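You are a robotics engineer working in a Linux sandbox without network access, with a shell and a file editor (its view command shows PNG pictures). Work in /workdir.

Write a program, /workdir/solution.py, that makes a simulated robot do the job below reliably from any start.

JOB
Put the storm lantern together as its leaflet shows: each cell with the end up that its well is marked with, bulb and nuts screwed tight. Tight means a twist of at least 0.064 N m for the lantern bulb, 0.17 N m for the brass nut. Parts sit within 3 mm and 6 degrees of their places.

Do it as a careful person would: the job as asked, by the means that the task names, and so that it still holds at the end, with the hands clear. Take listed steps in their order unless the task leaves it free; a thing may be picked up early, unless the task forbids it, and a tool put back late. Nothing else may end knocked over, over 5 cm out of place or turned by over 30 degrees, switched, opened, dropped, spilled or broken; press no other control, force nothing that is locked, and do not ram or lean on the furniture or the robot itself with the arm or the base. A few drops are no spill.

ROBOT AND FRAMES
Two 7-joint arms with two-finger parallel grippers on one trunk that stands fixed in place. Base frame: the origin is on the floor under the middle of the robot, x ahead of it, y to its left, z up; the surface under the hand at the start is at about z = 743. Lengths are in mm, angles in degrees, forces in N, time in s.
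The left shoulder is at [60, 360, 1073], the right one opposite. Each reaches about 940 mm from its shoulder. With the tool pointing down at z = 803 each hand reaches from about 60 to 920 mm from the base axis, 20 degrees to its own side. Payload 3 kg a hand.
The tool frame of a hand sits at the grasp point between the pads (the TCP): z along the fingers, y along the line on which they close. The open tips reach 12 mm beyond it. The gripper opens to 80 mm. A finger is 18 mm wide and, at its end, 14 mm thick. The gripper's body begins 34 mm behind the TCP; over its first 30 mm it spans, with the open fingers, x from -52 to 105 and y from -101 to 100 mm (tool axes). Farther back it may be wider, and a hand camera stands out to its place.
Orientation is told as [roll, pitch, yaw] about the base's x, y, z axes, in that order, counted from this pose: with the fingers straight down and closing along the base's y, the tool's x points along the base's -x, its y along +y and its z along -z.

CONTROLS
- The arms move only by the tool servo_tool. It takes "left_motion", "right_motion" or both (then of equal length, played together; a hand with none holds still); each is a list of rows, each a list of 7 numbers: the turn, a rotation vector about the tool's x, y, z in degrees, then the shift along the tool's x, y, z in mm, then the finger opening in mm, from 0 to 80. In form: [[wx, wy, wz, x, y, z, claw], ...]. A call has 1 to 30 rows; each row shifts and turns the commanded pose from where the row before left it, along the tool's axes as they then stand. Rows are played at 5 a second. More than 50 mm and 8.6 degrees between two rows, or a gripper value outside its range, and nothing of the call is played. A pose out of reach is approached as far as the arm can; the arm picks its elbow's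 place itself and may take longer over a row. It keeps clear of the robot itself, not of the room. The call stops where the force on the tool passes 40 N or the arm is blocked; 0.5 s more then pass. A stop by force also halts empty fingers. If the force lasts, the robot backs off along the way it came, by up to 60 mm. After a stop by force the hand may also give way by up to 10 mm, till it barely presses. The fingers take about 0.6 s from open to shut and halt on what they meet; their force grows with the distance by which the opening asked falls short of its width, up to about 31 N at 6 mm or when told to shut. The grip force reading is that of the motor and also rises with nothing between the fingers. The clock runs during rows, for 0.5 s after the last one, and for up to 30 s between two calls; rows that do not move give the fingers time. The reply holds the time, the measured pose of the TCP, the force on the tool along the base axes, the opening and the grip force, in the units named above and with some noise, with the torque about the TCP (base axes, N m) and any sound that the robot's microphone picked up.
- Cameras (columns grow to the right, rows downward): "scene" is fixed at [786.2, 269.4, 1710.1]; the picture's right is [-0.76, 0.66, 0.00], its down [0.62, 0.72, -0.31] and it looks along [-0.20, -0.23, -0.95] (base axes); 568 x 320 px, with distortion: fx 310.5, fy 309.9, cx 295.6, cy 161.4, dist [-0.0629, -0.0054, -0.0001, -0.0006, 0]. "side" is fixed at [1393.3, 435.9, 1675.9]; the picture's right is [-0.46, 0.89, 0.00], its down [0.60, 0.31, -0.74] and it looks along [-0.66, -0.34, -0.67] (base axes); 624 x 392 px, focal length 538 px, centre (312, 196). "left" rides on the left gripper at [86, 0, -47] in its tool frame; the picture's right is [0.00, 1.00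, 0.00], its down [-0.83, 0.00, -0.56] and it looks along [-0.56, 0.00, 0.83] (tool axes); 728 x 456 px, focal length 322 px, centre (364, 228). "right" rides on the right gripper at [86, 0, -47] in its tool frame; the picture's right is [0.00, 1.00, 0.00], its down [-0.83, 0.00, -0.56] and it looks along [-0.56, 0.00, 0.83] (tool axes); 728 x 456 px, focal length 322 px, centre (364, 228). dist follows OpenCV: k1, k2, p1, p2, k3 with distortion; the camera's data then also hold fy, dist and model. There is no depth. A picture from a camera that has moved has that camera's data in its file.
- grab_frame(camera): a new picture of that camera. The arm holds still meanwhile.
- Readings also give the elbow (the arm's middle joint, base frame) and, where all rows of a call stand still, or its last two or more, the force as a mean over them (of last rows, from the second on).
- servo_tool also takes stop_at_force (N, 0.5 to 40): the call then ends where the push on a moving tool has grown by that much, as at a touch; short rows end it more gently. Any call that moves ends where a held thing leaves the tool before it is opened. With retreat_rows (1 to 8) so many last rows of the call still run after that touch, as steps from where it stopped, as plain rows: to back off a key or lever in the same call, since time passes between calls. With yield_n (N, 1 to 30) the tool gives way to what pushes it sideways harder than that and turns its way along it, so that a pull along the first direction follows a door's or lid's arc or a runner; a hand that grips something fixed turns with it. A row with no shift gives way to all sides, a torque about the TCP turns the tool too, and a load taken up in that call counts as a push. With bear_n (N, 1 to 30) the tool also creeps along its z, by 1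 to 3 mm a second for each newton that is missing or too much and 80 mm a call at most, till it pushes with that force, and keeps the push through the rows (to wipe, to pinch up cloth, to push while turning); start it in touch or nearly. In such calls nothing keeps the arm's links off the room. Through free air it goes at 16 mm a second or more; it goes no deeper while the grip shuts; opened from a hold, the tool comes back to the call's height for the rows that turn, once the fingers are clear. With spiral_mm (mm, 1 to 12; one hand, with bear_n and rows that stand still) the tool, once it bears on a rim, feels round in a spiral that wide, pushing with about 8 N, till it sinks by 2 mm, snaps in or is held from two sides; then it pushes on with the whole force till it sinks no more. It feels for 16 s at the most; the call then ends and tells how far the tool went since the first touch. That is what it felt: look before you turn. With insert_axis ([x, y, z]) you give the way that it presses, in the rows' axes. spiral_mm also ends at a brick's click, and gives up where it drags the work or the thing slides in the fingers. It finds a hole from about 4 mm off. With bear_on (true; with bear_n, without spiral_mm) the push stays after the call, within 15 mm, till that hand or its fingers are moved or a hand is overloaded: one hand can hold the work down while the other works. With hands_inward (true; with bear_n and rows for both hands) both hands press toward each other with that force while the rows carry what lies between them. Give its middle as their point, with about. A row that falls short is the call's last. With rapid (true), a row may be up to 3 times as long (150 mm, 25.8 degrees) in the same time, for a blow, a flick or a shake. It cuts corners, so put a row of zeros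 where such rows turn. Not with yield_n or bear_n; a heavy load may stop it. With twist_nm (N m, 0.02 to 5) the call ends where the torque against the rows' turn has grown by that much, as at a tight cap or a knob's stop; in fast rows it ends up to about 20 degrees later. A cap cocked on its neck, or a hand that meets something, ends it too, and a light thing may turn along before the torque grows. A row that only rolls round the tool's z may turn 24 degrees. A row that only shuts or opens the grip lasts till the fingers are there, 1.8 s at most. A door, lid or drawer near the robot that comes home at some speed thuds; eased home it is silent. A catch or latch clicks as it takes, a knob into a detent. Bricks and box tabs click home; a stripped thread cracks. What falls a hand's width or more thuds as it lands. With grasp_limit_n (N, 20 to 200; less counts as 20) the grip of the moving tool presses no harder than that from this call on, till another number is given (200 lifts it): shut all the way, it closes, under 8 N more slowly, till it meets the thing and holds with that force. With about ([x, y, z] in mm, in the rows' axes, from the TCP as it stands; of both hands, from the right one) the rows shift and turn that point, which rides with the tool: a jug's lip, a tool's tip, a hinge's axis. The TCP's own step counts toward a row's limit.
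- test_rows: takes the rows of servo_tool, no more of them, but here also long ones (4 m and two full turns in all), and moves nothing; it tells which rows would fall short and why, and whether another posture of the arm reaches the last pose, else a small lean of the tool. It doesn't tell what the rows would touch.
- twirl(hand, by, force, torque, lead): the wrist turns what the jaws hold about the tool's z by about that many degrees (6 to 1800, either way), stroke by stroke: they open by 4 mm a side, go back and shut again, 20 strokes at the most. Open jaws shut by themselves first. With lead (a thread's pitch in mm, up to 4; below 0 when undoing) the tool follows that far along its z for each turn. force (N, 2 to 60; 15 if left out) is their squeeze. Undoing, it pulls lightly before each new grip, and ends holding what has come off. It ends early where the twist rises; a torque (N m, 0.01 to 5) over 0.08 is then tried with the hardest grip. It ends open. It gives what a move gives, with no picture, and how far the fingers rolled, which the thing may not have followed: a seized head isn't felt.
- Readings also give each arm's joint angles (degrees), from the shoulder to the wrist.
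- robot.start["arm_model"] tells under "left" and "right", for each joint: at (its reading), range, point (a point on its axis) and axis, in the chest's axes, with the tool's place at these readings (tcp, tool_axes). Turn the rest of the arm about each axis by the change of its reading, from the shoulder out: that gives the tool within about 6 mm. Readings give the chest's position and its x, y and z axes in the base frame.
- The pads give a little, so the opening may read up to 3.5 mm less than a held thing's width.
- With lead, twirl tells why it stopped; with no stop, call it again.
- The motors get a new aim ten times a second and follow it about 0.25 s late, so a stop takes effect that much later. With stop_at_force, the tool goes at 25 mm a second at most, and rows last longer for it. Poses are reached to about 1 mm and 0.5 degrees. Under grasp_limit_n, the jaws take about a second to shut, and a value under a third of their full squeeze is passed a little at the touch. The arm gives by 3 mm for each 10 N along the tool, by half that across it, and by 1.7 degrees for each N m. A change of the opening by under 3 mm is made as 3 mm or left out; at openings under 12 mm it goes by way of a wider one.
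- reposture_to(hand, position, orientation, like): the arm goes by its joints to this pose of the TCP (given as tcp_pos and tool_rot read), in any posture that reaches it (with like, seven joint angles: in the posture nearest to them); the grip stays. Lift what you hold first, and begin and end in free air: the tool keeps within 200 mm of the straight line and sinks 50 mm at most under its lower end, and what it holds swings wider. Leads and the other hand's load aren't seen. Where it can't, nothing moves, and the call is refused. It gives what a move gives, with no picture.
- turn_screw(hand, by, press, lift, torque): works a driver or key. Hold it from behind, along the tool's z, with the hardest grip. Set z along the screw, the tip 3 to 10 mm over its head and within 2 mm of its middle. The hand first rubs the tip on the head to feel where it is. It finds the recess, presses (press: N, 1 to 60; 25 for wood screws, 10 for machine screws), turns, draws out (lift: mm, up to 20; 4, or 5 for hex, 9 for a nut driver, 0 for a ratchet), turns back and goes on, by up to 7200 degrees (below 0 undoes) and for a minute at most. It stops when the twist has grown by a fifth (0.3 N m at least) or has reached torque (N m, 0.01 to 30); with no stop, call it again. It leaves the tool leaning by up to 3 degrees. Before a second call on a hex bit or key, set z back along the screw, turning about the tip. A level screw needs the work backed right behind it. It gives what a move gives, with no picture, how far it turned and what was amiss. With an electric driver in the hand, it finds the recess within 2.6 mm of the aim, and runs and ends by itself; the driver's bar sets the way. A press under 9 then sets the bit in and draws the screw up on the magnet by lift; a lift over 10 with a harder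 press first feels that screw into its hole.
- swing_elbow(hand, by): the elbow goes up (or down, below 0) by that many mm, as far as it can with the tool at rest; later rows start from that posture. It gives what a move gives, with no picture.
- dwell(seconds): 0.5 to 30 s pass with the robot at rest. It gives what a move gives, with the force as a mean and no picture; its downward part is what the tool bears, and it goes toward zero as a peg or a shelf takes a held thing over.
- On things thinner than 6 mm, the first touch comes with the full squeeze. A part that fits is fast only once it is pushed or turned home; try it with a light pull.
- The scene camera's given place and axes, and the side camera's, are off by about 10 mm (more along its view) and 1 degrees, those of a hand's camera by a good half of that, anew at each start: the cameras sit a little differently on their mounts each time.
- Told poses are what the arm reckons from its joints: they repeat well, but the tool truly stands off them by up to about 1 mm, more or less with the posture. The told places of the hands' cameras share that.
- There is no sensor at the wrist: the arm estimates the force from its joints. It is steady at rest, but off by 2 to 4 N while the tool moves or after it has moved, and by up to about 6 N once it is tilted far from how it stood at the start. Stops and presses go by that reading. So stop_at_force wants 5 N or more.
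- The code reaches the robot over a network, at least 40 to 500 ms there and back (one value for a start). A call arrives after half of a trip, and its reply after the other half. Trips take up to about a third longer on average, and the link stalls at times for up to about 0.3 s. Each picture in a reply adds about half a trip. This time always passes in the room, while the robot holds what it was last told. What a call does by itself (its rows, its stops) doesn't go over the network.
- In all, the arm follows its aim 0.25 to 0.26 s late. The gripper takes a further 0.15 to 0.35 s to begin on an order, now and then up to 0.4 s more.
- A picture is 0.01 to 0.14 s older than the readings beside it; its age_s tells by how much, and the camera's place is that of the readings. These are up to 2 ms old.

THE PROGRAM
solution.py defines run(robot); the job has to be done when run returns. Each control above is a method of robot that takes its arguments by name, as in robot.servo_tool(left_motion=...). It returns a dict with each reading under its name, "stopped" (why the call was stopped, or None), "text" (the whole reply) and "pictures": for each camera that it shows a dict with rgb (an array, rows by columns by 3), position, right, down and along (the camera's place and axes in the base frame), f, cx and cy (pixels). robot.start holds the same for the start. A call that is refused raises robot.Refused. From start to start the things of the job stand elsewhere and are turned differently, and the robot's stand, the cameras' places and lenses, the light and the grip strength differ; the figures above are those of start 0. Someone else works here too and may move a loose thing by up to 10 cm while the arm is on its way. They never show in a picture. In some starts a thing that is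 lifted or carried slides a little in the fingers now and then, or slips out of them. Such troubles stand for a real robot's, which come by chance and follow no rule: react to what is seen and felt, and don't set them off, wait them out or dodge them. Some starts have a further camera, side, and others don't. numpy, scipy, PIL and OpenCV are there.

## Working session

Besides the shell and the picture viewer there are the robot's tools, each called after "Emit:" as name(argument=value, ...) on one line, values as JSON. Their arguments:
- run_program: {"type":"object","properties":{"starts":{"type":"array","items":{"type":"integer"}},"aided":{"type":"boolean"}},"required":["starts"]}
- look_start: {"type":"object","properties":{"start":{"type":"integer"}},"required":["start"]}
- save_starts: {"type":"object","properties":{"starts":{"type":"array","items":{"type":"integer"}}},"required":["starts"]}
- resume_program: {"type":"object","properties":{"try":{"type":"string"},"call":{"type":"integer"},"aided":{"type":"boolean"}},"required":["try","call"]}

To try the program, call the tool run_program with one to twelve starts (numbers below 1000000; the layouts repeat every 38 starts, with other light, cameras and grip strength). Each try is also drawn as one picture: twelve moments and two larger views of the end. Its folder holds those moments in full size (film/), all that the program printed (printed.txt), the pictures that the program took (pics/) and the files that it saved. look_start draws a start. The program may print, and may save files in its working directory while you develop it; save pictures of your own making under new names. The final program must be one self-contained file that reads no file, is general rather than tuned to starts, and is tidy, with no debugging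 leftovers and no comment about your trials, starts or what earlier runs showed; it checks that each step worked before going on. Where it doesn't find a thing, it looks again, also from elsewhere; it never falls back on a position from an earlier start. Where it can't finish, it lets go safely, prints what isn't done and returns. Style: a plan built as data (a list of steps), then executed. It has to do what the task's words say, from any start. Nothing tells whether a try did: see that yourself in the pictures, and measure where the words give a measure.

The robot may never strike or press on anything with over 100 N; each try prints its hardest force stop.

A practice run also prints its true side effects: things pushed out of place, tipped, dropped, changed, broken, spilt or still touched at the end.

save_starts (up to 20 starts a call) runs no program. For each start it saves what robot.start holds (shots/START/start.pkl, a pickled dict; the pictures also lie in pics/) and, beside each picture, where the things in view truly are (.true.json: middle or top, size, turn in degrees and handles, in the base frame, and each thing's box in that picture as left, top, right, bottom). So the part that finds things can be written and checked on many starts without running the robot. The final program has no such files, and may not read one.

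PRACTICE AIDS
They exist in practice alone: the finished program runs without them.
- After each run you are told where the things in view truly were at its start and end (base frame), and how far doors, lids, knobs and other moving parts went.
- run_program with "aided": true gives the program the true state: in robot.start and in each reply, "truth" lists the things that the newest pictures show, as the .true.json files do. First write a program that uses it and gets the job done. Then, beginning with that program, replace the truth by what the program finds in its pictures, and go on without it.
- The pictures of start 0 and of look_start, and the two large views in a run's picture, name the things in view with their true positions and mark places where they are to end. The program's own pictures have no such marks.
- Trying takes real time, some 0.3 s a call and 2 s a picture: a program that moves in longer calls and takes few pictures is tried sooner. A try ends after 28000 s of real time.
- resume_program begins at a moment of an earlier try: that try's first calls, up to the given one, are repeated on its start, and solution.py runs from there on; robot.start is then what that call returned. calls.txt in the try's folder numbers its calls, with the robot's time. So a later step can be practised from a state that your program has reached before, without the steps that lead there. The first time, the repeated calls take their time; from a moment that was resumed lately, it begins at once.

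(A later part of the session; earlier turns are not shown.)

Emit:
run_program(starts=[200,201,202,203,204,205,206,207,208,209,210,211])

```text
start 200: the program ran to its end; ended at 1474 s after 844 calls; force stops 0; side effects: none; picture: runs/055_start200/film.png
truly, at the start (base frame, mm): lantern base middle [535.0, -58.0, 829.0], turned 104.0 degrees; lantern cell middle [759.0, 110.0, 774.0], turned 144.0 degrees; lantern cell middle [412.0, 206.0, 774.0], turned 10.0 degrees; lantern cell middle [820.0, 118.0, 774.0], turned 107.0 degrees; lantern cell middle [678.0, 50.0, 774.0], turned 142.0 degrees; battery lid middle [722.0, -70.0, 765.0], turned 29.0 degrees; reflector cone middle [644.0, 165.0, 751.0], turned -68.0 degrees; lantern globe middle [490.0, 120.0, 781.0], turned 60.0 degrees; lantern hood middle [326.0, -49.0, 770.0], turned -63.0 degrees; lantern bulb middle [600.0, 79.0, 758.0], turned -10.0 degrees; brass nut middle [299.0, 166.0, 751.0], turned 86.0 degrees; brass nut middle [291.0, 98.0, 751.0], turned 32.0 degrees; storm lantern leaflet middle [650.0, -321.0, 873.0], turned -171.0 degrees; spinner crank middle [700.0, -514.0, 1028.0], turned to 0.0 degrees (shut 0.0, open 360.0); salad oil bottle middle [880.0, -520.0, 999.0], turned 80.0 degrees; lid middle [880.0, -520.0, 1093.0], turned 80.0 degrees
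truly, at the end (base frame, mm): lantern base middle [536.0, -59.0, 829.0], turned 102.0 degrees; lantern cell middle [554.0, -31.0, 780.0], turned 97.0 degrees; lantern cell middle [563.0, -76.0, 780.0], turned 28.0 degrees; lantern cell middle [518.0, -86.0, 780.0], turned -30.0 degrees; lantern cell middle [509.0, -41.0, 780.0], turned 55.0 degrees; battery lid middle [536.0, -59.0, 813.0], turned -78.0 degrees; reflector cone middle [536.0, -58.0, 825.0], turned 12.0 degrees; lantern globe middle [537.0, -59.0, 855.0], turned 6.0 degrees; lantern hood middle [537.0, -58.0, 914.0], turned -78.0 degrees; lantern bulb middle [536.0, -59.0, 850.0], turned -13.0 degrees; brass nut middle [549.0, -119.0, 906.0], turned 16.0 degrees; brass nut middle [523.0, 2.0, 906.0], turned 0.0 degrees; spinner crank middle [700.0, -514.0, 1028.0], turned to 0.0 degrees (shut 0.0, open 360.0)
truly, parts that move: spinner crank turns from 0 (shut) to 360 (open) degrees: 0 at the start, 0 to 0 on the way, 0 at the end
Trouble as I put on the battery lid: the right arm stopped in row 5 (right hand): the held thing left the tool; the commanded pose is now the measured one.
The lantern is put together.

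start 201: the program ran to its end; ended at 1623 s after 818 calls; force stops 0; side effects: none; picture: runs/055_start201/film.png
truly, at the start (base frame, mm): lantern base middle [568.0, -211.0, 829.0], turned 162.0 degrees; lantern cell middle [802.0, 17.0, 774.0], turned 112.0 degrees; lantern cell middle [700.0, 53.0, 774.0], turned 145.0 degrees; lantern cell middle [868.0, -109.0, 774.0], turned 141.0 degrees; lantern cell middle [677.0, -51.0, 774.0], turned -19.0 degrees; battery lid middle [750.0, -236.0, 765.0], turned -126.0 degrees; reflector cone middle [426.0, -48.0, 751.0], turned 69.0 degrees; lantern globe middle [332.0, 28.0, 781.0], turned -165.0 degrees; lantern hood middle [389.0, -182.0, 770.0], turned 180.0 degrees; lantern bulb middle [438.0, 28.0, 758.0], turned -80.0 degrees; brass nut middle [561.0, -26.0, 751.0], turned 89.0 degrees; brass nut middle [543.0, -83.0, 751.0], turned 140.0 degrees; storm lantern leaflet middle [539.0, -476.0, 873.0], turned 174.0 degrees; spinner crank middle [750.0, -664.0, 1028.0], turned to 0.0 degrees (shut 0.0, open 360.0)
truly, at the end (base frame, mm): lantern base middle [567.0, -212.0, 829.0], turned 161.0 degrees; lantern cell middle [553.0, -182.0, 780.0], turned -156.0 degrees; lantern cell middle [596.0, -198.0, 780.0], turned -93.0 degrees; lantern cell middle [581.0, -241.0, 780.0], turned -60.0 degrees; lantern cell middle [538.0, -226.0, 780.0], turned -48.0 degrees; battery lid middle [567.0, -213.0, 813.0], turned 161.0 degrees; reflector cone middle [567.0, -213.0, 825.0], turned -84.0 degrees; lantern globe middle [567.0, -213.0, 855.0], turned 126.0 degrees; lantern hood middle [567.0, -213.0, 914.0], turned -19.0 degrees; lantern bulb middle [567.0, -213.0, 850.0], turned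 17.0 degrees; brass nut middle [508.0, -192.0, 906.0], turned 91.0 degrees; brass nut middle [625.0, -233.0, 906.0], turned 169.0 degrees; storm lantern leaflet middle [539.0, -476.0, 873.0], turned 174.0 degrees
truly, parts that move: spinner crank turns from 0 (shut) to 360 (open) degrees: 0 at the start, 0 to 0 on the way, 0 at the end
The lantern is put together.

start 202: the program ran to its end; ended at 1411 s after 771 calls; force stops 0; side effects: none; picture: runs/055_start202/film.png
truly, at the start (base frame, mm): lantern base middle [595.0, -105.0, 829.0], turned -79.0 degrees; lantern cell middle [754.0, 96.0, 774.0], turned 81.0 degrees; lantern cell middle [784.0, 180.0, 772.0], turned 158.0 degrees; lantern cell middle [839.0, -17.0, 774.0], turned -52.0 degrees; lantern cell middle [695.0, 38.0, 774.0], turned 155.0 degrees; battery lid middle [733.0, -102.0, 765.0], turned -99.0 degrees; reflector cone middle [485.0, -72.0, 751.0], turned 130.0 degrees; lantern globe middle [332.0, 32.0, 781.0], turned 156.0 degrees; lantern hood middle [355.0, -119.0, 770.0], turned 68.0 degrees; lantern bulb middle [536.0, 101.0, 758.0], turned -166.0 degrees; brass nut middle [459.0, 79.0, 751.0], turned -27.0 degrees; brass nut middle [256.0, 9.0, 751.0], turned 169.0 degrees; storm lantern leaflet middle [613.0, -380.0, 873.0], turned -173.0 degrees; spinner crank middle [700.0, -564.0, 1028.0], turned to 0.0 degrees (shut 0.0, open 360.0); salad oil bottle middle [880.0, -570.0, 999.0], turned 80.0 degrees
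truly, at the end (base frame, mm): lantern base middle [596.0, -106.0, 829.0], turned -82.0 degrees; lantern cell middle [622.0, -125.0, 780.0], turned 129.0 degrees; lantern cell middle [615.0, -80.0, 780.0], turned 139.0 degrees; lantern cell middle [577.0, -133.0, 780.0], turned -164.0 degrees; lantern cell middle [570.0, -87.0, 780.0], turned 63.0 degrees; battery lid middle [596.0, -106.0, 813.0], turned -81.0 degrees; reflector cone middle [596.0, -106.0, 825.0], turned 139.0 degrees; lantern globe middle [596.0, -106.0, 855.0], turned -165.0 degrees; lantern hood middle [596.0, -106.0, 914.0], turned 98.0 degrees; lantern bulb middle [596.0, -106.0, 850.0], turned -28.0 degrees; brass nut middle [587.0, -45.0, 906.0], turned -77.0 degrees; brass nut middle [605.0, -167.0, 906.0], turned 106.0 degrees; spinner crank middle [700.0, -564.0, 1028.0], turned to 0.0 degrees (shut 0.0, open 360.0)
truly, parts that move: spinner crank turns from 0 (shut) to 360 (open) degrees: 0 at the start, 0 to 0 on the way, 0 at the end
The lantern is put together.

start 203: the program ran to its end; ended at 1345 s after 785 calls; force stops 0; side effects: none; picture: runs/055_start203/film.png
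truly, at the start (base frame, mm): lantern base middle [578.0, -145.0, 829.0], turned 150.0 degrees; lantern cell middle [806.0, 97.0, 774.0], turned 149.0 degrees; lantern cell middle [623.0, 29.0, 774.0], turned 37.0 degrees; lantern cell middle [833.0, -213.0, 774.0], turned -131.0 degrees; lantern cell middle [790.0, -15.0, 774.0], turned 97.0 degrees; battery lid middle [788.0, -109.0, 765.0], turned -175.0 degrees; reflector cone middle [696.0, 27.0, 751.0], turned 127.0 degrees; lantern globe middle [395.0, 17.0, 781.0], turned 174.0 degrees; lantern hood middle [346.0, -121.0, 770.0], turned -119.0 degrees; lantern bulb middle [520.0, -24.0, 758.0], turned -162.0 degrees; brass nut middle [542.0, 68.0, 751.0], turned 103.0 degrees; brass nut middle [405.0, 91.0, 751.0], turned -147.0 degrees; storm lantern leaflet middle [575.0, -421.0, 873.0], turned -173.0 degrees; spinner crank middle [750.0, -614.0, 1028.0], turned to 0.0 degrees (shut 0.0, open 360.0)
truly, at the end (base frame, mm): lantern base middle [578.0, -146.0, 829.0], turned 150.0 degrees; lantern cell middle [587.0, -177.0, 780.0], turned -8.0 degrees; lantern cell middle [547.0, -154.0, 780.0], turned 3.0 degrees; lantern cell middle [609.0, -137.0, 780.0], turned 70.0 degrees; lantern cell middle [569.0, -114.0, 780.0], turned -137.0 degrees; battery lid middle [578.0, -145.0, 813.0], turned 150.0 degrees; reflector cone middle [579.0, -146.0, 825.0], turned 2.0 degrees; lantern globe middle [578.0, -146.0, 855.0], turned -16.0 degrees; lantern hood middle [578.0, -146.0, 914.0], turned -30.0 degrees; lantern bulb middle [578.0, -145.0, 850.0], turned 6.0 degrees; brass nut middle [524.0, -115.0, 906.0], turned 86.0 degrees; brass nut middle [631.0, -176.0, 906.0], turned -113.0 degrees
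truly, parts that move: spinner crank turns from 0 (shut) to 360 (open) degrees: 0 at the start, 0 to 0 on the way, 0 at the end
The lantern is put together.

start 204: the program ran to its end; ended at 1483 s after 823 calls; force stops 0; side effects: none; picture: runs/055_start204/film.png
truly, at the start (base frame, mm): lantern base middle [581.0, -74.0, 829.0], turned -112.0 degrees; lantern cell middle [835.0, 110.0, 774.0], turned -180.0 degrees; lantern cell middle [613.0, 88.0, 774.0], turned -147.0 degrees; lantern cell middle [853.0, 44.0, 774.0], turned -80.0 degrees; lantern cell middle [740.0, 26.0, 774.0], turned 89.0 degrees; battery lid middle [759.0, -103.0, 765.0], turned -12.0 degrees; reflector cone middle [718.0, 90.0, 751.0], turned -46.0 degrees; lantern globe middle [346.0, 103.0, 781.0], turned -179.0 degrees; lantern hood middle [403.0, -122.0, 770.0], turned -112.0 degrees; lantern bulb middle [442.0, 33.0, 758.0], turned -124.0 degrees; brass nut middle [345.0, 8.0, 751.0], turned 38.0 degrees; brass nut middle [555.0, 73.0, 751.0], turned 49.0 degrees; storm lantern leaflet middle [618.0, -382.0, 873.0], turned 180.0 degrees; spinner crank middle [750.0, -564.0, 1028.0], turned to 0.0 degrees (shut 0.0, open 360.0); lid middle [930.0, -570.0, 1093.0], turned 80.0 degrees; salad oil bottle middle [930.0, -570.0, 999.0], turned 80.0 degrees
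truly, at the end (base frame, mm): lantern base middle [582.0, -77.0, 829.0], turned -116.0 degrees; lantern cell middle [551.0, -87.0, 780.0], turned -127.0 degrees; lantern cell middle [593.0, -108.0, 780.0], turned 139.0 degrees; lantern cell middle [614.0, -68.0, 780.0], turned -31.0 degrees; lantern cell middle [572.0, -47.0, 780.0], turned -77.0 degrees; battery lid middle [583.0, -77.0, 813.0], turned 64.0 degrees; reflector cone middle [583.0, -78.0, 825.0], turned -87.0 degrees; lantern globe middle [583.0, -77.0, 855.0], turned 25.0 degrees; lantern hood middle [583.0, -77.0, 914.0], turned -117.0 degrees; lantern bulb middle [583.0, -77.0, 850.0], turned -74.0 degrees; brass nut middle [610.0, -22.0, 906.0], turned -47.0 degrees; brass nut middle [555.0, -133.0, 906.0], turned 44.0 degrees
truly, parts that move: spinner crank turns from 0 (shut) to 360 (open) degrees: 0 at the start, 0 to 0 on the way, 0 at the end
Trouble as I put in a cell with its minus end up: the cell sticks 37 mm above its seat.
The lantern is put together.

start 205: the program ran to its end; ended at 1269 s after 742 calls; force stops 0; side effects: none; picture: runs/055_start205/film.png
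truly, at the start (base frame, mm): lantern base middle [577.0, -18.0, 829.0], turned -112.0 degrees; lantern cell middle [777.0, 202.0, 774.0], turned -177.0 degrees; lantern cell middle [690.0, 71.0, 774.0], turned 128.0 degrees; lantern cell middle [828.0, 62.0, 774.0], turned -10.0 degrees; lantern cell middle [787.0, 144.0, 774.0], turned 91.0 degrees; battery lid middle [742.0, -23.0, 765.0], turned 180.0 degrees; reflector cone middle [622.0, 147.0, 751.0], turned -111.0 degrees; lantern globe middle [424.0, -82.0, 781.0], turned 140.0 degrees; lantern hood middle [367.0, 61.0, 770.0], turned 149.0 degrees; lantern bulb middle [245.0, 17.0, 758.0], turned -90.0 degrees; brass nut middle [568.0, 213.0, 751.0], turned 155.0 degrees; brass nut middle [445.0, 182.0, 751.0], turned 97.0 degrees; storm lantern leaflet middle [574.0, -290.0, 873.0], turned 175.0 degrees; spinner crank middle [700.0, -514.0, 1028.0], turned to 0.0 degrees (shut 0.0, open 360.0)
truly, at the end (base frame, mm): lantern base middle [577.0, -18.0, 829.0], turned -112.0 degrees; lantern cell middle [591.0, -48.0, 780.0], turned 141.0 degrees; lantern cell middle [565.0, 12.0, 780.0], turned 6.0 degrees; lantern cell middle [547.0, -31.0, 780.0], turned -7.0 degrees; lantern cell middle [608.0, -6.0, 780.0], turned 71.0 degrees; battery lid middle [577.0, -18.0, 813.0], turned -112.0 degrees; reflector cone middle [578.0, -17.0, 825.0], turned 77.0 degrees; lantern globe middle [578.0, -17.0, 855.0], turned -17.0 degrees; lantern hood middle [578.0, -18.0, 914.0], turned 68.0 degrees; lantern bulb middle [577.0, -18.0, 850.0], turned -58.0 degrees; brass nut middle [600.0, 39.0, 906.0], turned -4.0 degrees; brass nut middle [554.0, -76.0, 906.0], turned 99.0 degrees; spinner crank middle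 [700.0, -514.0, 1028.0], turned to 0.0 degrees (shut 0.0, open 360.0)
truly, parts that move: spinner crank turns from 0 (shut) to 360 (open) degrees: 0 at the start, 0 to 0 on the way, 0 at the end
The lantern is put together.

start 206: the program ran to its end; ended at 1586 s after 829 calls; force stops 0; side effects: none; picture: runs/055_start206/film.png
truly, at the start (base frame, mm): lantern base middle [604.0, -49.0, 829.0], turned 117.0 degrees; lantern cell middle [754.0, 96.0, 774.0], turned 112.0 degrees; lantern cell middle [649.0, 223.0, 773.0], turned -83.0 degrees; lantern cell middle [790.0, 8.0, 774.0], turned -132.0 degrees; lantern cell middle [671.0, 78.0, 774.0], turned 104.0 degrees; battery lid middle [770.0, -111.0, 765.0], turned -94.0 degrees; reflector cone middle [817.0, 182.0, 751.0], turned 71.0 degrees; lantern globe middle [367.0, 121.0, 781.0], turned -177.0 degrees; lantern hood middle [411.0, -81.0, 770.0], turned -80.0 degrees; lantern bulb middle [470.0, 113.0, 758.0], turned -159.0 degrees; brass nut middle [570.0, 105.0, 751.0], turned -157.0 degrees; brass nut middle [453.0, 38.0, 751.0], turned 63.0 degrees; storm lantern leaflet middle [603.0, -338.0, 873.0], turned 177.0 degrees; spinner crank middle [750.0, -514.0, 1028.0], turned to 0.0 degrees (shut 0.0, open 360.0); largest tier middle [965.0, -73.0, 756.0], turned 180.0 degrees; salad oil bottle middle [930.0, -520.0, 999.0], turned 80.0 degrees
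truly, at the end (base frame, mm): lantern base middle [603.0, -48.0, 829.0], turned 91.0 degrees; lantern cell middle [626.0, -70.0, 780.0], turned 149.0 degrees; lantern cell middle [626.0, -25.0, 780.0], turned 14.0 degrees; lantern cell middle [581.0, -71.0, 780.0], turned 123.0 degrees; lantern cell middle [580.0, -24.0, 780.0], turned 155.0 degrees; battery lid middle [603.0, -48.0, 813.0], turned -89.0 degrees; reflector cone middle [603.0, -49.0, 825.0], turned 179.0 degrees; lantern globe middle [603.0, -49.0, 855.0], turned 144.0 degrees; lantern hood middle [603.0, -48.0, 914.0], turned -90.0 degrees; lantern bulb middle [603.0, -48.0, 850.0], turned -35.0 degrees; brass nut middle [604.0, -110.0, 906.0], turned -174.0 degrees; brass nut middle [603.0, 14.0, 906.0], turned -10.0 degrees; spinner crank middle [750.0, -514.0, 1028.0], turned to 0.0 degrees (shut 0.0, open 360.0)
truly, parts that move: spinner crank turns from 0 (shut) to 360 (open) degrees: 0 at the start, 0 to 0 on the way, 0 at the end
Trouble as I screw the bulb tight: the lantern does not show where it stood.
The lantern is put together.

start 207: the program ran to its end; ended at 1424 s after 824 calls; force stops 0; side effects: none; picture: runs/055_start207/film.png
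truly, at the start (base frame, mm): lantern base middle [585.0, -164.0, 829.0], turned -22.0 degrees; lantern cell middle [816.0, 41.0, 774.0], turned 171.0 degrees; lantern cell middle [740.0, 155.0, 774.0], turned 116.0 degrees; lantern cell middle [823.0, -26.0, 774.0], turned -150.0 degrees; lantern cell middle [644.0, -1.0, 774.0], turned 14.0 degrees; battery lid middle [765.0, -163.0, 765.0], turned 173.0 degrees; reflector cone middle [712.0, 87.0, 751.0], turned 112.0 degrees; lantern globe middle [341.0, 77.0, 781.0], turned 155.0 degrees; lantern hood middle [393.0, -69.0, 770.0], turned -137.0 degrees; lantern bulb middle [503.0, 62.0, 758.0], turned 31.0 degrees; brass nut middle [523.0, 142.0, 751.0], turned 173.0 degrees; brass nut middle [571.0, 9.0, 751.0], turned -143.0 degrees; storm lantern leaflet middle [561.0, -361.0, 873.0], turned 177.0 degrees; spinner crank middle [750.0, -564.0, 1028.0], turned to 0.0 degrees (shut 0.0, open 360.0)
truly, at the end (base frame, mm): lantern base middle [585.0, -165.0, 829.0], turned -23.0 degrees; lantern cell middle [573.0, -134.0, 780.0], turned 96.0 degrees; lantern cell middle [615.0, -153.0, 780.0], turned -129.0 degrees; lantern cell middle [597.0, -196.0, 780.0], turned -93.0 degrees; lantern cell middle [555.0, -176.0, 780.0], turned -19.0 degrees; battery lid middle [585.0, -165.0, 813.0], turned 157.0 degrees; reflector cone middle [585.0, -165.0, 825.0], turned 119.0 degrees; lantern globe middle [585.0, -165.0, 855.0], turned 172.0 degrees; lantern hood middle [585.0, -165.0, 914.0], turned -23.0 degrees; lantern bulb middle [585.0, -165.0, 850.0], turned -148.0 degrees; brass nut middle [642.0, -189.0, 906.0], turned -109.0 degrees; brass nut middle [528.0, -141.0, 906.0], turned -169.0 degrees
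truly, parts that move: spinner crank turns from 0 (shut) to 360 (open) degrees: 0 at the start, 0 to 0 on the way, 0 at the end
The lantern is put together.

start 208: the program ran to its end; ended at 1621 s after 870 calls; force stops 0; side effects: none; picture: runs/055_start208/film.png
truly, at the start (base frame, mm): lantern base middle [515.0, -31.0, 829.0], turned 101.0 degrees; lantern cell middle [751.0, 53.0, 774.0], turned -58.0 degrees; lantern cell middle [628.0, 250.0, 774.0], turned -166.0 degrees; lantern cell middle [833.0, 77.0, 774.0], turned 112.0 degrees; lantern cell middle [650.0, 119.0, 774.0], turned -51.0 degrees; battery lid middle [709.0, -59.0, 765.0], turned -17.0 degrees; reflector cone middle [514.0, 136.0, 751.0], turned -83.0 degrees; lantern globe middle [260.0, 197.0, 781.0], turned 86.0 degrees; lantern hood middle [338.0, 87.0, 770.0], turned 176.0 degrees; lantern bulb middle [333.0, -20.0, 758.0], turned -141.0 degrees; brass nut middle [550.0, 215.0, 751.0], turned -20.0 degrees; brass nut middle [387.0, 177.0, 751.0], turned 100.0 degrees; spinner crank middle [650.0, -464.0, 1028.0], turned to 0.0 degrees (shut 0.0, open 360.0); storm lantern leaflet middle [426.0, -287.0, 873.0], turned 177.0 degrees; lid middle [830.0, -470.0, 1093.0], turned 80.0 degrees; salad oil bottle middle [830.0, -470.0, 999.0], turned 80.0 degrees
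truly, at the end (base frame, mm): lantern base middle [515.0, -31.0, 829.0], turned 101.0 degrees; lantern cell middle [534.0, -4.0, 780.0], turned -109.0 degrees; lantern cell middle [488.0, -13.0, 780.0], turned 82.0 degrees; lantern cell middle [497.0, -58.0, 780.0], turned -104.0 degrees; lantern cell middle [542.0, -49.0, 780.0], turned 3.0 degrees; battery lid middle [515.0, -31.0, 813.0], turned -78.0 degrees; reflector cone middle [515.0, -31.0, 825.0], turned 13.0 degrees; lantern globe middle [516.0, -30.0, 855.0], turned 38.0 degrees; lantern hood middle [515.0, -30.0, 914.0], turned 102.0 degrees; lantern bulb middle [515.0, -31.0, 850.0], turned -25.0 degrees; brass nut middle [503.0, 30.0, 906.0], turned -65.0 degrees; brass nut middle [527.0, -92.0, 906.0], turned -150.0 degrees; spinner crank middle [650.0, -464.0, 1028.0], turned to 0.0 degrees (shut 0.0, open 360.0); spinner lid middle [650.0, -630.0, 1073.0], turned -90.0 degrees; storm lantern leaflet middle [426.0, -287.0, 873.0], turned 177.0 degrees; spinner basket middle [650.0, -630.0, 967.0], turned to 0.0 degrees (shut 0.0, open 360.0)
truly, parts that move: spinner crank turns from 0 (shut) to 360 (open) degrees: 0 at the start, 0 to 0 on the way, 0 at the end; spinner basket turns from 0 (shut) to 360 (open) degrees: 0 at the start, 0 to 0 on the way, 0 at the end
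Trouble as I put in a cell with its minus end up: the left arm stopped in row 5 (left hand): the held thing left the tool; the commanded pose is now the measured one.
Trouble as I put in a cell with its minus end up: the left arm stopped (left hand): the held thing left the tool; the commanded pose is now the measured one.
Trouble as I put on the battery lid: the right arm stopped in row 7 (right hand): the held thing left the tool; the commanded pose is now the measured one.
Trouble as I set the first nut on its rod: the left arm stopped in row 4 (left hand): the held thing left the tool; the commanded pose is now the measured one.
The lantern is put together.

start 209: the program ran to its end; ended at 1448 s after 795 calls; force stops 0; side effects: ln globe on the floor; picture: runs/055_start209/film.png
truly, at the start (base frame, mm): lantern base middle [590.0, -167.0, 829.0], turned 93.0 degrees; lantern cell middle [810.0, 58.0, 774.0], turned -173.0 degrees; lantern cell middle [685.0, 71.0, 774.0], turned 87.0 degrees; lantern cell middle [844.0, -17.0, 774.0], turned 32.0 degrees; lantern cell middle [709.0, -212.0, 774.0], turned 149.0 degrees; battery lid middle [792.0, -123.0, 765.0], turned 180.0 degrees; reflector cone middle [734.0, -2.0, 751.0], turned 57.0 degrees; lantern globe middle [501.0, 20.0, 781.0], turned 120.0 degrees; lantern hood middle [348.0, -79.0, 770.0], turned 147.0 degrees; lantern bulb middle [601.0, 10.0, 758.0], turned 22.0 degrees; brass nut middle [438.0, 109.0, 751.0], turned -116.0 degrees; brass nut middle [336.0, 49.0, 751.0], turned 115.0 degrees; storm lantern leaflet middle [656.0, -433.0, 873.0], turned -178.0 degrees; spinner crank middle [750.0, -614.0, 1028.0], turned to 0.0 degrees (shut 0.0, open 360.0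)
truly, at the end (base frame, mm): lantern base middle [590.0, -167.0, 829.0], turned 92.0 degrees; lantern cell middle [612.0, -144.0, 780.0], turned 61.0 degrees; lantern cell middle [566.0, -145.0, 780.0], turned -11.0 degrees; lantern cell middle [567.0, -191.0, 780.0], turned -33.0 degrees; lantern cell middle [614.0, -189.0, 780.0], turned 171.0 degrees; battery lid middle [590.0, -167.0, 813.0], turned -87.0 degrees; reflector cone middle [590.0, -166.0, 825.0], turned -15.0 degrees; lantern globe middle [354.0, 232.0, 29.0], turned 43.0 degrees; lantern hood middle [348.0, -79.0, 770.0], turned 147.0 degrees; lantern bulb middle [590.0, -167.0, 850.0], turned -34.0 degrees; brass nut middle [438.0, 109.0, 751.0], turned -116.0 degrees; brass nut middle [336.0, 49.0, 751.0], turned 115.0 degrees
truly, parts that move: spinner crank turns from 0 (shut) to 360 (open) degrees: 0 at the start, 0 to 0 on the way, 0 at the end
Trouble as I put in a cell with its minus end up: the right hand does not see the cell in the other hand.
Trouble as I put in a cell with its minus end up: the right hand does not see the cell in the other hand.
Trouble as I put on the battery lid: it does not show how the battery lid sits in the fingers.
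Trouble as I put on the globe: the right arm stopped in row 5 (right hand): the held thing left the tool; the commanded pose is now the measured one.
Trouble as I put on the globe: no hand can bring the globe to its place.
Trouble as I put on the globe: no hand can bring the globe to its place.
Trouble as I put on the globe: no hand can bring the globe to its place.
Trouble as I put on the globe: no hand can get at the globe.
Not done: put on the globe; put on the hood; set the first nut on its rod; run the first nut down; set the second nut on its rod; run the second nut down; screw the second nut tight; screw the first nut tight; go over the second nut again.

start 210: the program ran to its end; ended at 1491 s after 798 calls; force stops 0; side effects: none; picture: runs/055_start210/film.png
truly, at the start (base frame, mm): lantern base middle [620.0, -68.0, 829.0], turned -24.0 degrees; lantern cell middle [840.0, 262.0, 774.0], turned 77.0 degrees; lantern cell middle [662.0, 211.0, 774.0], turned -171.0 degrees; lantern cell middle [746.0, 169.0, 774.0], turned 173.0 degrees; lantern cell middle [606.0, 122.0, 774.0], turned 13.0 degrees; battery lid middle [802.0, 77.0, 765.0], turned 3.0 degrees; reflector cone middle [763.0, 243.0, 751.0], turned 86.0 degrees; lantern globe middle [407.0, 209.0, 781.0], turned 28.0 degrees; lantern hood middle [437.0, -47.0, 770.0], turned -76.0 degrees; lantern bulb middle [477.0, 121.0, 758.0], turned -59.0 degrees; brass nut middle [606.0, 263.0, 751.0], turned -100.0 degrees; brass nut middle [555.0, 61.0, 751.0], turned 163.0 degrees; storm lantern leaflet middle [626.0, -282.0, 873.0], turned 179.0 degrees; spinner crank middle [800.0, -464.0, 1028.0], turned to 0.0 degrees (shut 0.0, open 360.0)
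truly, at the end (base frame, mm): lantern base middle [619.0, -67.0, 829.0], turned -26.0 degrees; lantern cell middle [631.0, -98.0, 780.0], turned 66.0 degrees; lantern cell middle [650.0, -57.0, 780.0], turned -22.0 degrees; lantern cell middle [610.0, -36.0, 780.0], turned 76.0 degrees; lantern cell middle [589.0, -78.0, 780.0], turned -20.0 degrees; battery lid middle [620.0, -68.0, 813.0], turned -26.0 degrees; reflector cone middle [620.0, -68.0, 825.0], turned -151.0 degrees; lantern globe middle [620.0, -68.0, 855.0], turned 17.0 degrees; lantern hood middle [619.0, -68.0, 914.0], turned 153.0 degrees; lantern bulb middle [620.0, -68.0, 850.0], turned 27.0 degrees; brass nut middle [564.0, -40.0, 906.0], turned -178.0 degrees; brass nut middle [675.0, -95.0, 906.0], turned -5.0 degrees
truly, parts that move: spinner crank turns from 0 (shut) to 360 (open) degrees: 0 at the start, 0 to 0 on the way, 0 at the end; spinner basket turns from 0 (shut) to 360 (open) degrees: 0 at the start, 0 to 0 on the way, 0 at the end
The lantern is put together.

start 211: the program ran to its end; ended at 1563 s after 833 calls; force stops 0; side effects: none; picture: runs/055_start211/film.png
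truly, at the start (base frame, mm): lantern base middle [617.0, -53.0, 829.0], turned 46.0 degrees; lantern cell middle [778.0, 58.0, 774.0], turned 164.0 degrees; lantern cell middle [430.0, 20.0, 774.0], turned 125.0 degrees; lantern cell middle [764.0, -6.0, 774.0], turned 147.0 degrees; lantern cell middle [799.0, -99.0, 774.0], turned -9.0 degrees; battery lid middle [792.0, -196.0, 765.0], turned 176.0 degrees; reflector cone middle [624.0, 88.0, 751.0], turned 33.0 degrees; lantern globe middle [352.0, 23.0, 781.0], turned 173.0 degrees; lantern hood middle [369.0, -145.0, 770.0], turned 77.0 degrees; lantern bulb middle [388.0, 104.0, 758.0], turned 59.0 degrees; brass nut middle [485.0, 20.0, 751.0], turned -179.0 degrees; brass nut middle [473.0, -216.0, 751.0], turned 166.0 degrees; storm lantern leaflet middle [660.0, -409.0, 873.0], turned 177.0 degrees; spinner crank middle [750.0, -614.0, 1028.0], turned to 0.0 degrees (shut 0.0, open 360.0)
truly, at the end (base frame, mm): lantern base middle [617.0, -54.0, 829.0], turned 44.0 degrees; lantern cell middle [617.0, -87.0, 780.0], turned 127.0 degrees; lantern cell middle [618.0, -22.0, 780.0], turned -11.0 degrees; lantern cell middle [584.0, -53.0, 780.0], turned 112.0 degrees; lantern cell middle [650.0, -55.0, 780.0], turned 68.0 degrees; battery lid middle [617.0, -54.0, 813.0], turned -135.0 degrees; reflector cone middle [618.0, -54.0, 825.0], turned -179.0 degrees; lantern globe middle [618.0, -55.0, 855.0], turned 7.0 degrees; lantern hood middle [617.0, -54.0, 914.0], turned -136.0 degrees; lantern bulb middle [617.0, -54.0, 850.0], turned 97.0 degrees; brass nut middle [662.0, -11.0, 906.0], turned -104.0 degrees; brass nut middle [573.0, -98.0, 906.0], turned -95.0 degrees
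truly, parts that move: spinner crank turns from 0 (shut) to 360 (open) degrees: 0 at the start, 0 to 0 on the way, 0 at the end
Trouble as I put in a cell with its plus end up: the cell has left the fingers.
The lantern is put together.
```

```bash
cd /workdir; md5sum solution.py dev/final_v3.py; wc -l solution.py; ls runs | tail -15; ls runs/055_start209; cat runs/055_start209/printed.txt
```

```text
ba7d68809e797fd985c9a392f9a16cd6  solution.py
ba7d68809e797fd985c9a392f9a16cd6  dev/final_v3.py
2211 solution.py
053_start79
054_start79
054_start80
055_start200
055_start201
055_start202
055_start203
055_start204
055_start205
055_start206
055_start207
055_start208
055_start209
055_start210
055_start211
calls.txt
film
film.png
pics
printed.txt
solution.py
Trouble as I put in a cell with its minus end up: the right hand does not see the cell in the other hand.
Trouble as I put in a cell with its minus end up: the right hand does not see the cell in the other hand.
Trouble as I put on the battery lid: it does not show how the battery lid sits in the fingers.
Trouble as I put on the globe: the right arm stopped in row 5 (right hand): the held thing left the tool; the commanded pose is now the measured one.
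Trouble as I put on the globe: no hand can bring the globe to its place.
Trouble as I put on the globe: no hand can bring the globe to its place.
Trouble as I put on the globe: no hand can bring the globe to its place.
Trouble as I put on the globe: no hand can get at the globe.
Not done: put on the globe; put on the hood; set the first nut on its rod; run the first nut down; set the second nut on its rod; run the second nut down; screw the second nut tight; screw the first nut tight; go over the second nut again.
```

View /workdir/runs/055_start209/film.png

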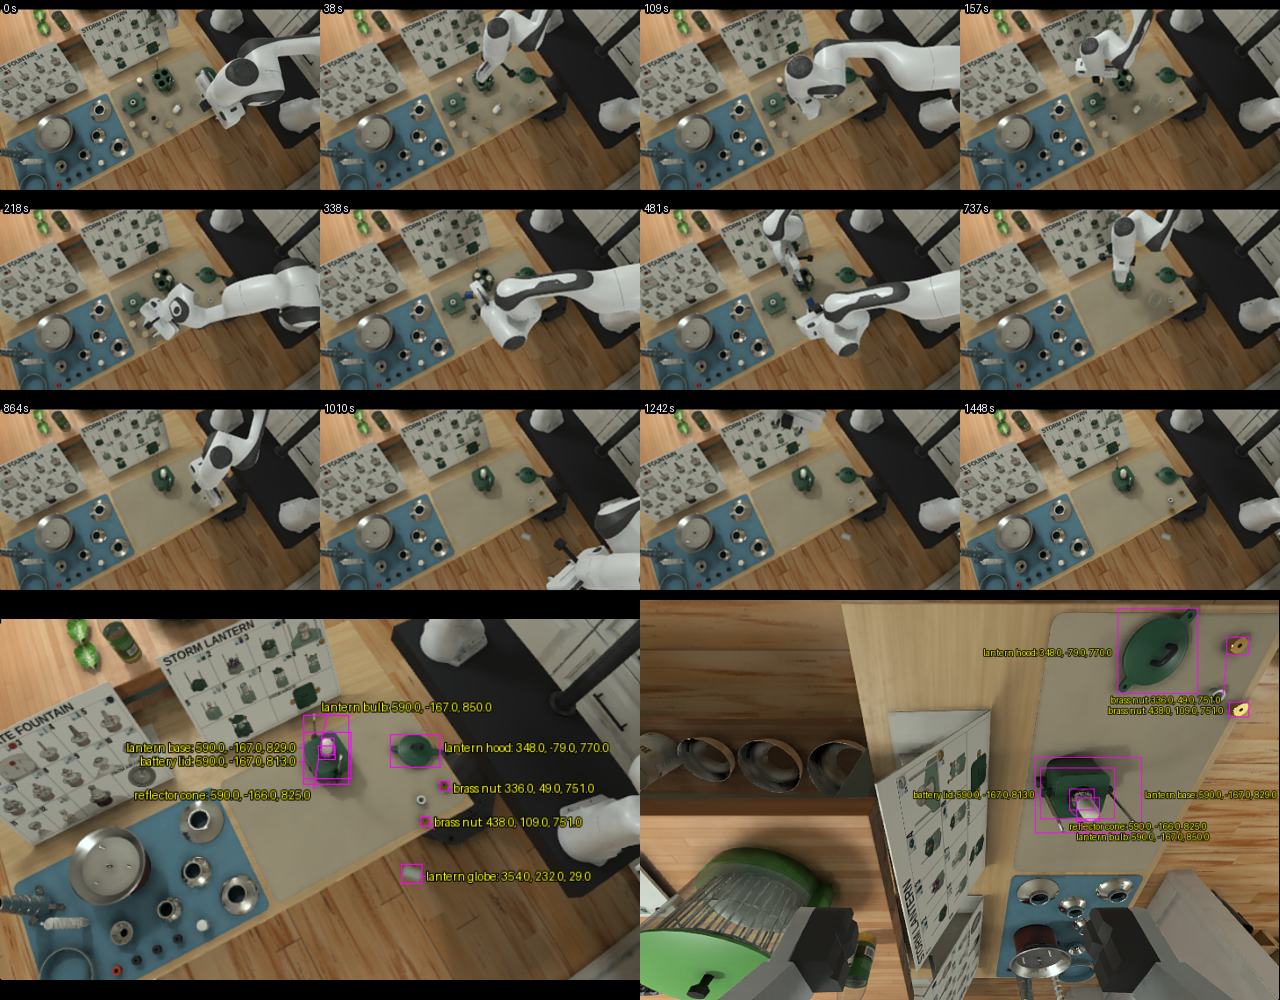

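```bash
cd /workdir/runs/055_start209; grep -n "" calls.txt | awk -F'[ :]+' '{print}' | cut -c1-170 | sed -n '1,5p'; wc -l calls.txt; grep -nE "\b(8[5-9][0-9]|9[0-9][0-9]|10[0-2][0-9])\.[0-9]" calls.txt | cut -c1-200 | head -120; cat /tmp/pic.py
```

```text
1:1 1.7 s reposture_to
2:2 3.1 s reposture_to
3:3 3.1 s grab_frame
4:4 7.7 s reposture_to
5:5 7.8 s grab_frame
795 calls.txt
481:481 850.9 s servo_tool
482:482 852.0 s servo_tool
483:483 853.2 s servo_tool
484:484 854.1 s servo_tool
485:485 855.3 s servo_tool
486:486 856.5 s servo_tool
487:487 857.5 s servo_tool
488:488 857.6 s grab_frame
489:489 859.9 s servo_tool
490:490 864.4 s reposture_to
491:491 864.5 s grab_frame
492:492 869.6 s servo_tool
493:493 869.7 s grab_frame
494:494 875.9 s servo_tool
495:495 877.6 s servo_tool
496:496 879.0 s servo_tool
497:497 879.0 s grab_frame
498:498 880.9 s servo_tool
499:499 882.5 s dwell
500:500 883.7 s servo_tool
501:501 885.3 s reposture_to
502:502 887.0 s reposture_to
503:503 889.1 s reposture_to
504:504 891.1 s reposture_to
505:505 891.2 s grab_frame
506:506 893.1 s reposture_to
507:507 893.2 s grab_frame
508:508 895.2 s reposture_to
509:509 895.3 s grab_frame
510:510 910.5 s reposture_to
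511:511 910.6 s grab_frame
512:512 912.9 s reposture_to
513:513 913.0 s grab_frame
514:514 914.0 s reposture_to
515:515 914.1 s grab_frame
516:516 917.8 s reposture_to
517:517 917.9 s grab_frame
518:518 919.3 s reposture_to
519:519 919.4 s grab_frame
520:520 921.4 s reposture_to
521:521 921.4 s grab_frame
522:522 926.1 s servo_tool
523:523 928.2 s reposture_to
524:524 930.8 s reposture_to
525:525 933.6 s reposture_to
526:526 936.3 s reposture_to
527:527 936.3 s grab_frame
528:528 938.9 s servo_tool
529:529 941.4 s servo_tool
530:530 943.5 s reposture_to
531:531 945.4 s reposture_to
532:532 948.2 s reposture_to
533:533 950.7 s reposture_to
534:534 950.8 s grab_frame
535:535 952.6 s servo_tool
536:536 954.4 s servo_tool
537:537 957.2 s reposture_to
538:538 959.7 s reposture_to
539:539 962.5 s reposture_to
540:540 964.3 s reposture_to
541:541 964.4 s grab_frame
542:542 966.9 s servo_tool
543:543 969.1 s reposture_to
544:544 971.0 s reposture_to
545:545 974.1 s reposture_to
546:546 974.2 s grab_frame
547:547 975.3 s reposture_to
548:548 975.4 s grab_frame
549:549 977.3 s reposture_to
550:550 977.4 s grab_frame
551:551 986.6 s reposture_to
552:552 986.7 s grab_frame
553:553 987.9 s reposture_to
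554:554 988.0 s grab_frame
555:555 988.9 s reposture_to
556:556 988.9 s grab_frame
557:557 991.0 s servo_tool
558:558 994.3 s reposture_to
559:559 997.3 s reposture_to
560:560 997.4 s grab_frame
561:561 999.0 s servo_tool
562:562 1000.6 s servo_tool
563:563 1001.8 s reposture_to
564:564 1005.5 s reposture_to
565:565 1009.3 s reposture_to
566:566 1010.4 s reposture_to
567:567 1011.3 s servo_tool
568:568 1011.4 s grab_frame
569:569 1013.0 s servo_tool
570:570 1015.6 s reposture_to
571:571 1015.7 s grab_frame
572:572 1016.9 s reposture_to
573:573 1017.0 s grab_frame
574:574 1017.8 s reposture_to
575:575 1017.9 s grab_frame
import sys,cv2,json,os,numpy as np
run=sys.argv[1]; want=[int(x) for x in sys.argv[2:]]
d=f'/workdir/runs/{run}'
calls=[int(l.split()[0]) for l in open(d+'/calls.txt') if 'grab_frame' in l]
pics=sorted((f for f in os.listdir(d+'/pics') if f.endswith('png') and not f.startswith('000')),key=lambda f:int(f.split('_')[0]))
print(len(calls),len(pics))
ims=[]
for n in want:
    f=pics[calls.index(n)]; c=json.load(open(d+'/pics/'+f[:-3]+'json')); print(n,f,np.round(c['position']),np.round(c['along'],2)); ims.append(cv2.imread(d+'/pics/'+f))
if len(ims)%2: ims.append(ims[0]*0)
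cv2.imwrite('/tmp/m.png',np.vstack([np.hstack(ims[i:i+2]) for i in range(0,len(ims),2)]))
```

```bash
cd /workdir; python3 /tmp/pic.py 055_start209 491 493 497 505 507 509; cp /tmp/m.png /tmp/m1.png; python3 /tmp/pic.py 055_start209 511 513 521 527 534 541; cp /tmp/m.png /tmp/m2.png
```

```text
196 196
491 542_right.png [415.  20. 996.] [ 0.56 -0.   -0.83]
493 544_right.png [415.  20. 898.] [ 0.57  0.   -0.82]
497 548_right.png [415.  20. 904.] [ 0.57  0.01 -0.82]
505 556_left.png [ 545.   18. 1112.] [ 0.07  0.01 -1.  ]
507 558_left.png [ 440.   79. 1112.] [ 0.07  0.   -1.  ]
509 560_left.png [ 440.  -42. 1112.] [ 0.07  0.   -1.  ]
196 196
511 563_left.png [ 645.  182. 1112.] [ 0.07  0.02 -1.  ]
513 565_left.png [ 488.  182. 1112.] [ 0.07  0.02 -1.  ]
521 573_left.png [ 556.   49. 1113.] [ 0.07  0.02 -1.  ]
527 579_right.png [638.  20. 984.] [-0.    0.69 -0.73]
534 586_left.png [769. 109. 990.] [-0.72  0.22 -0.66]
541 594_right.png [ 602.   42. 1004.] [ 0.21  0.59 -0.78]
```

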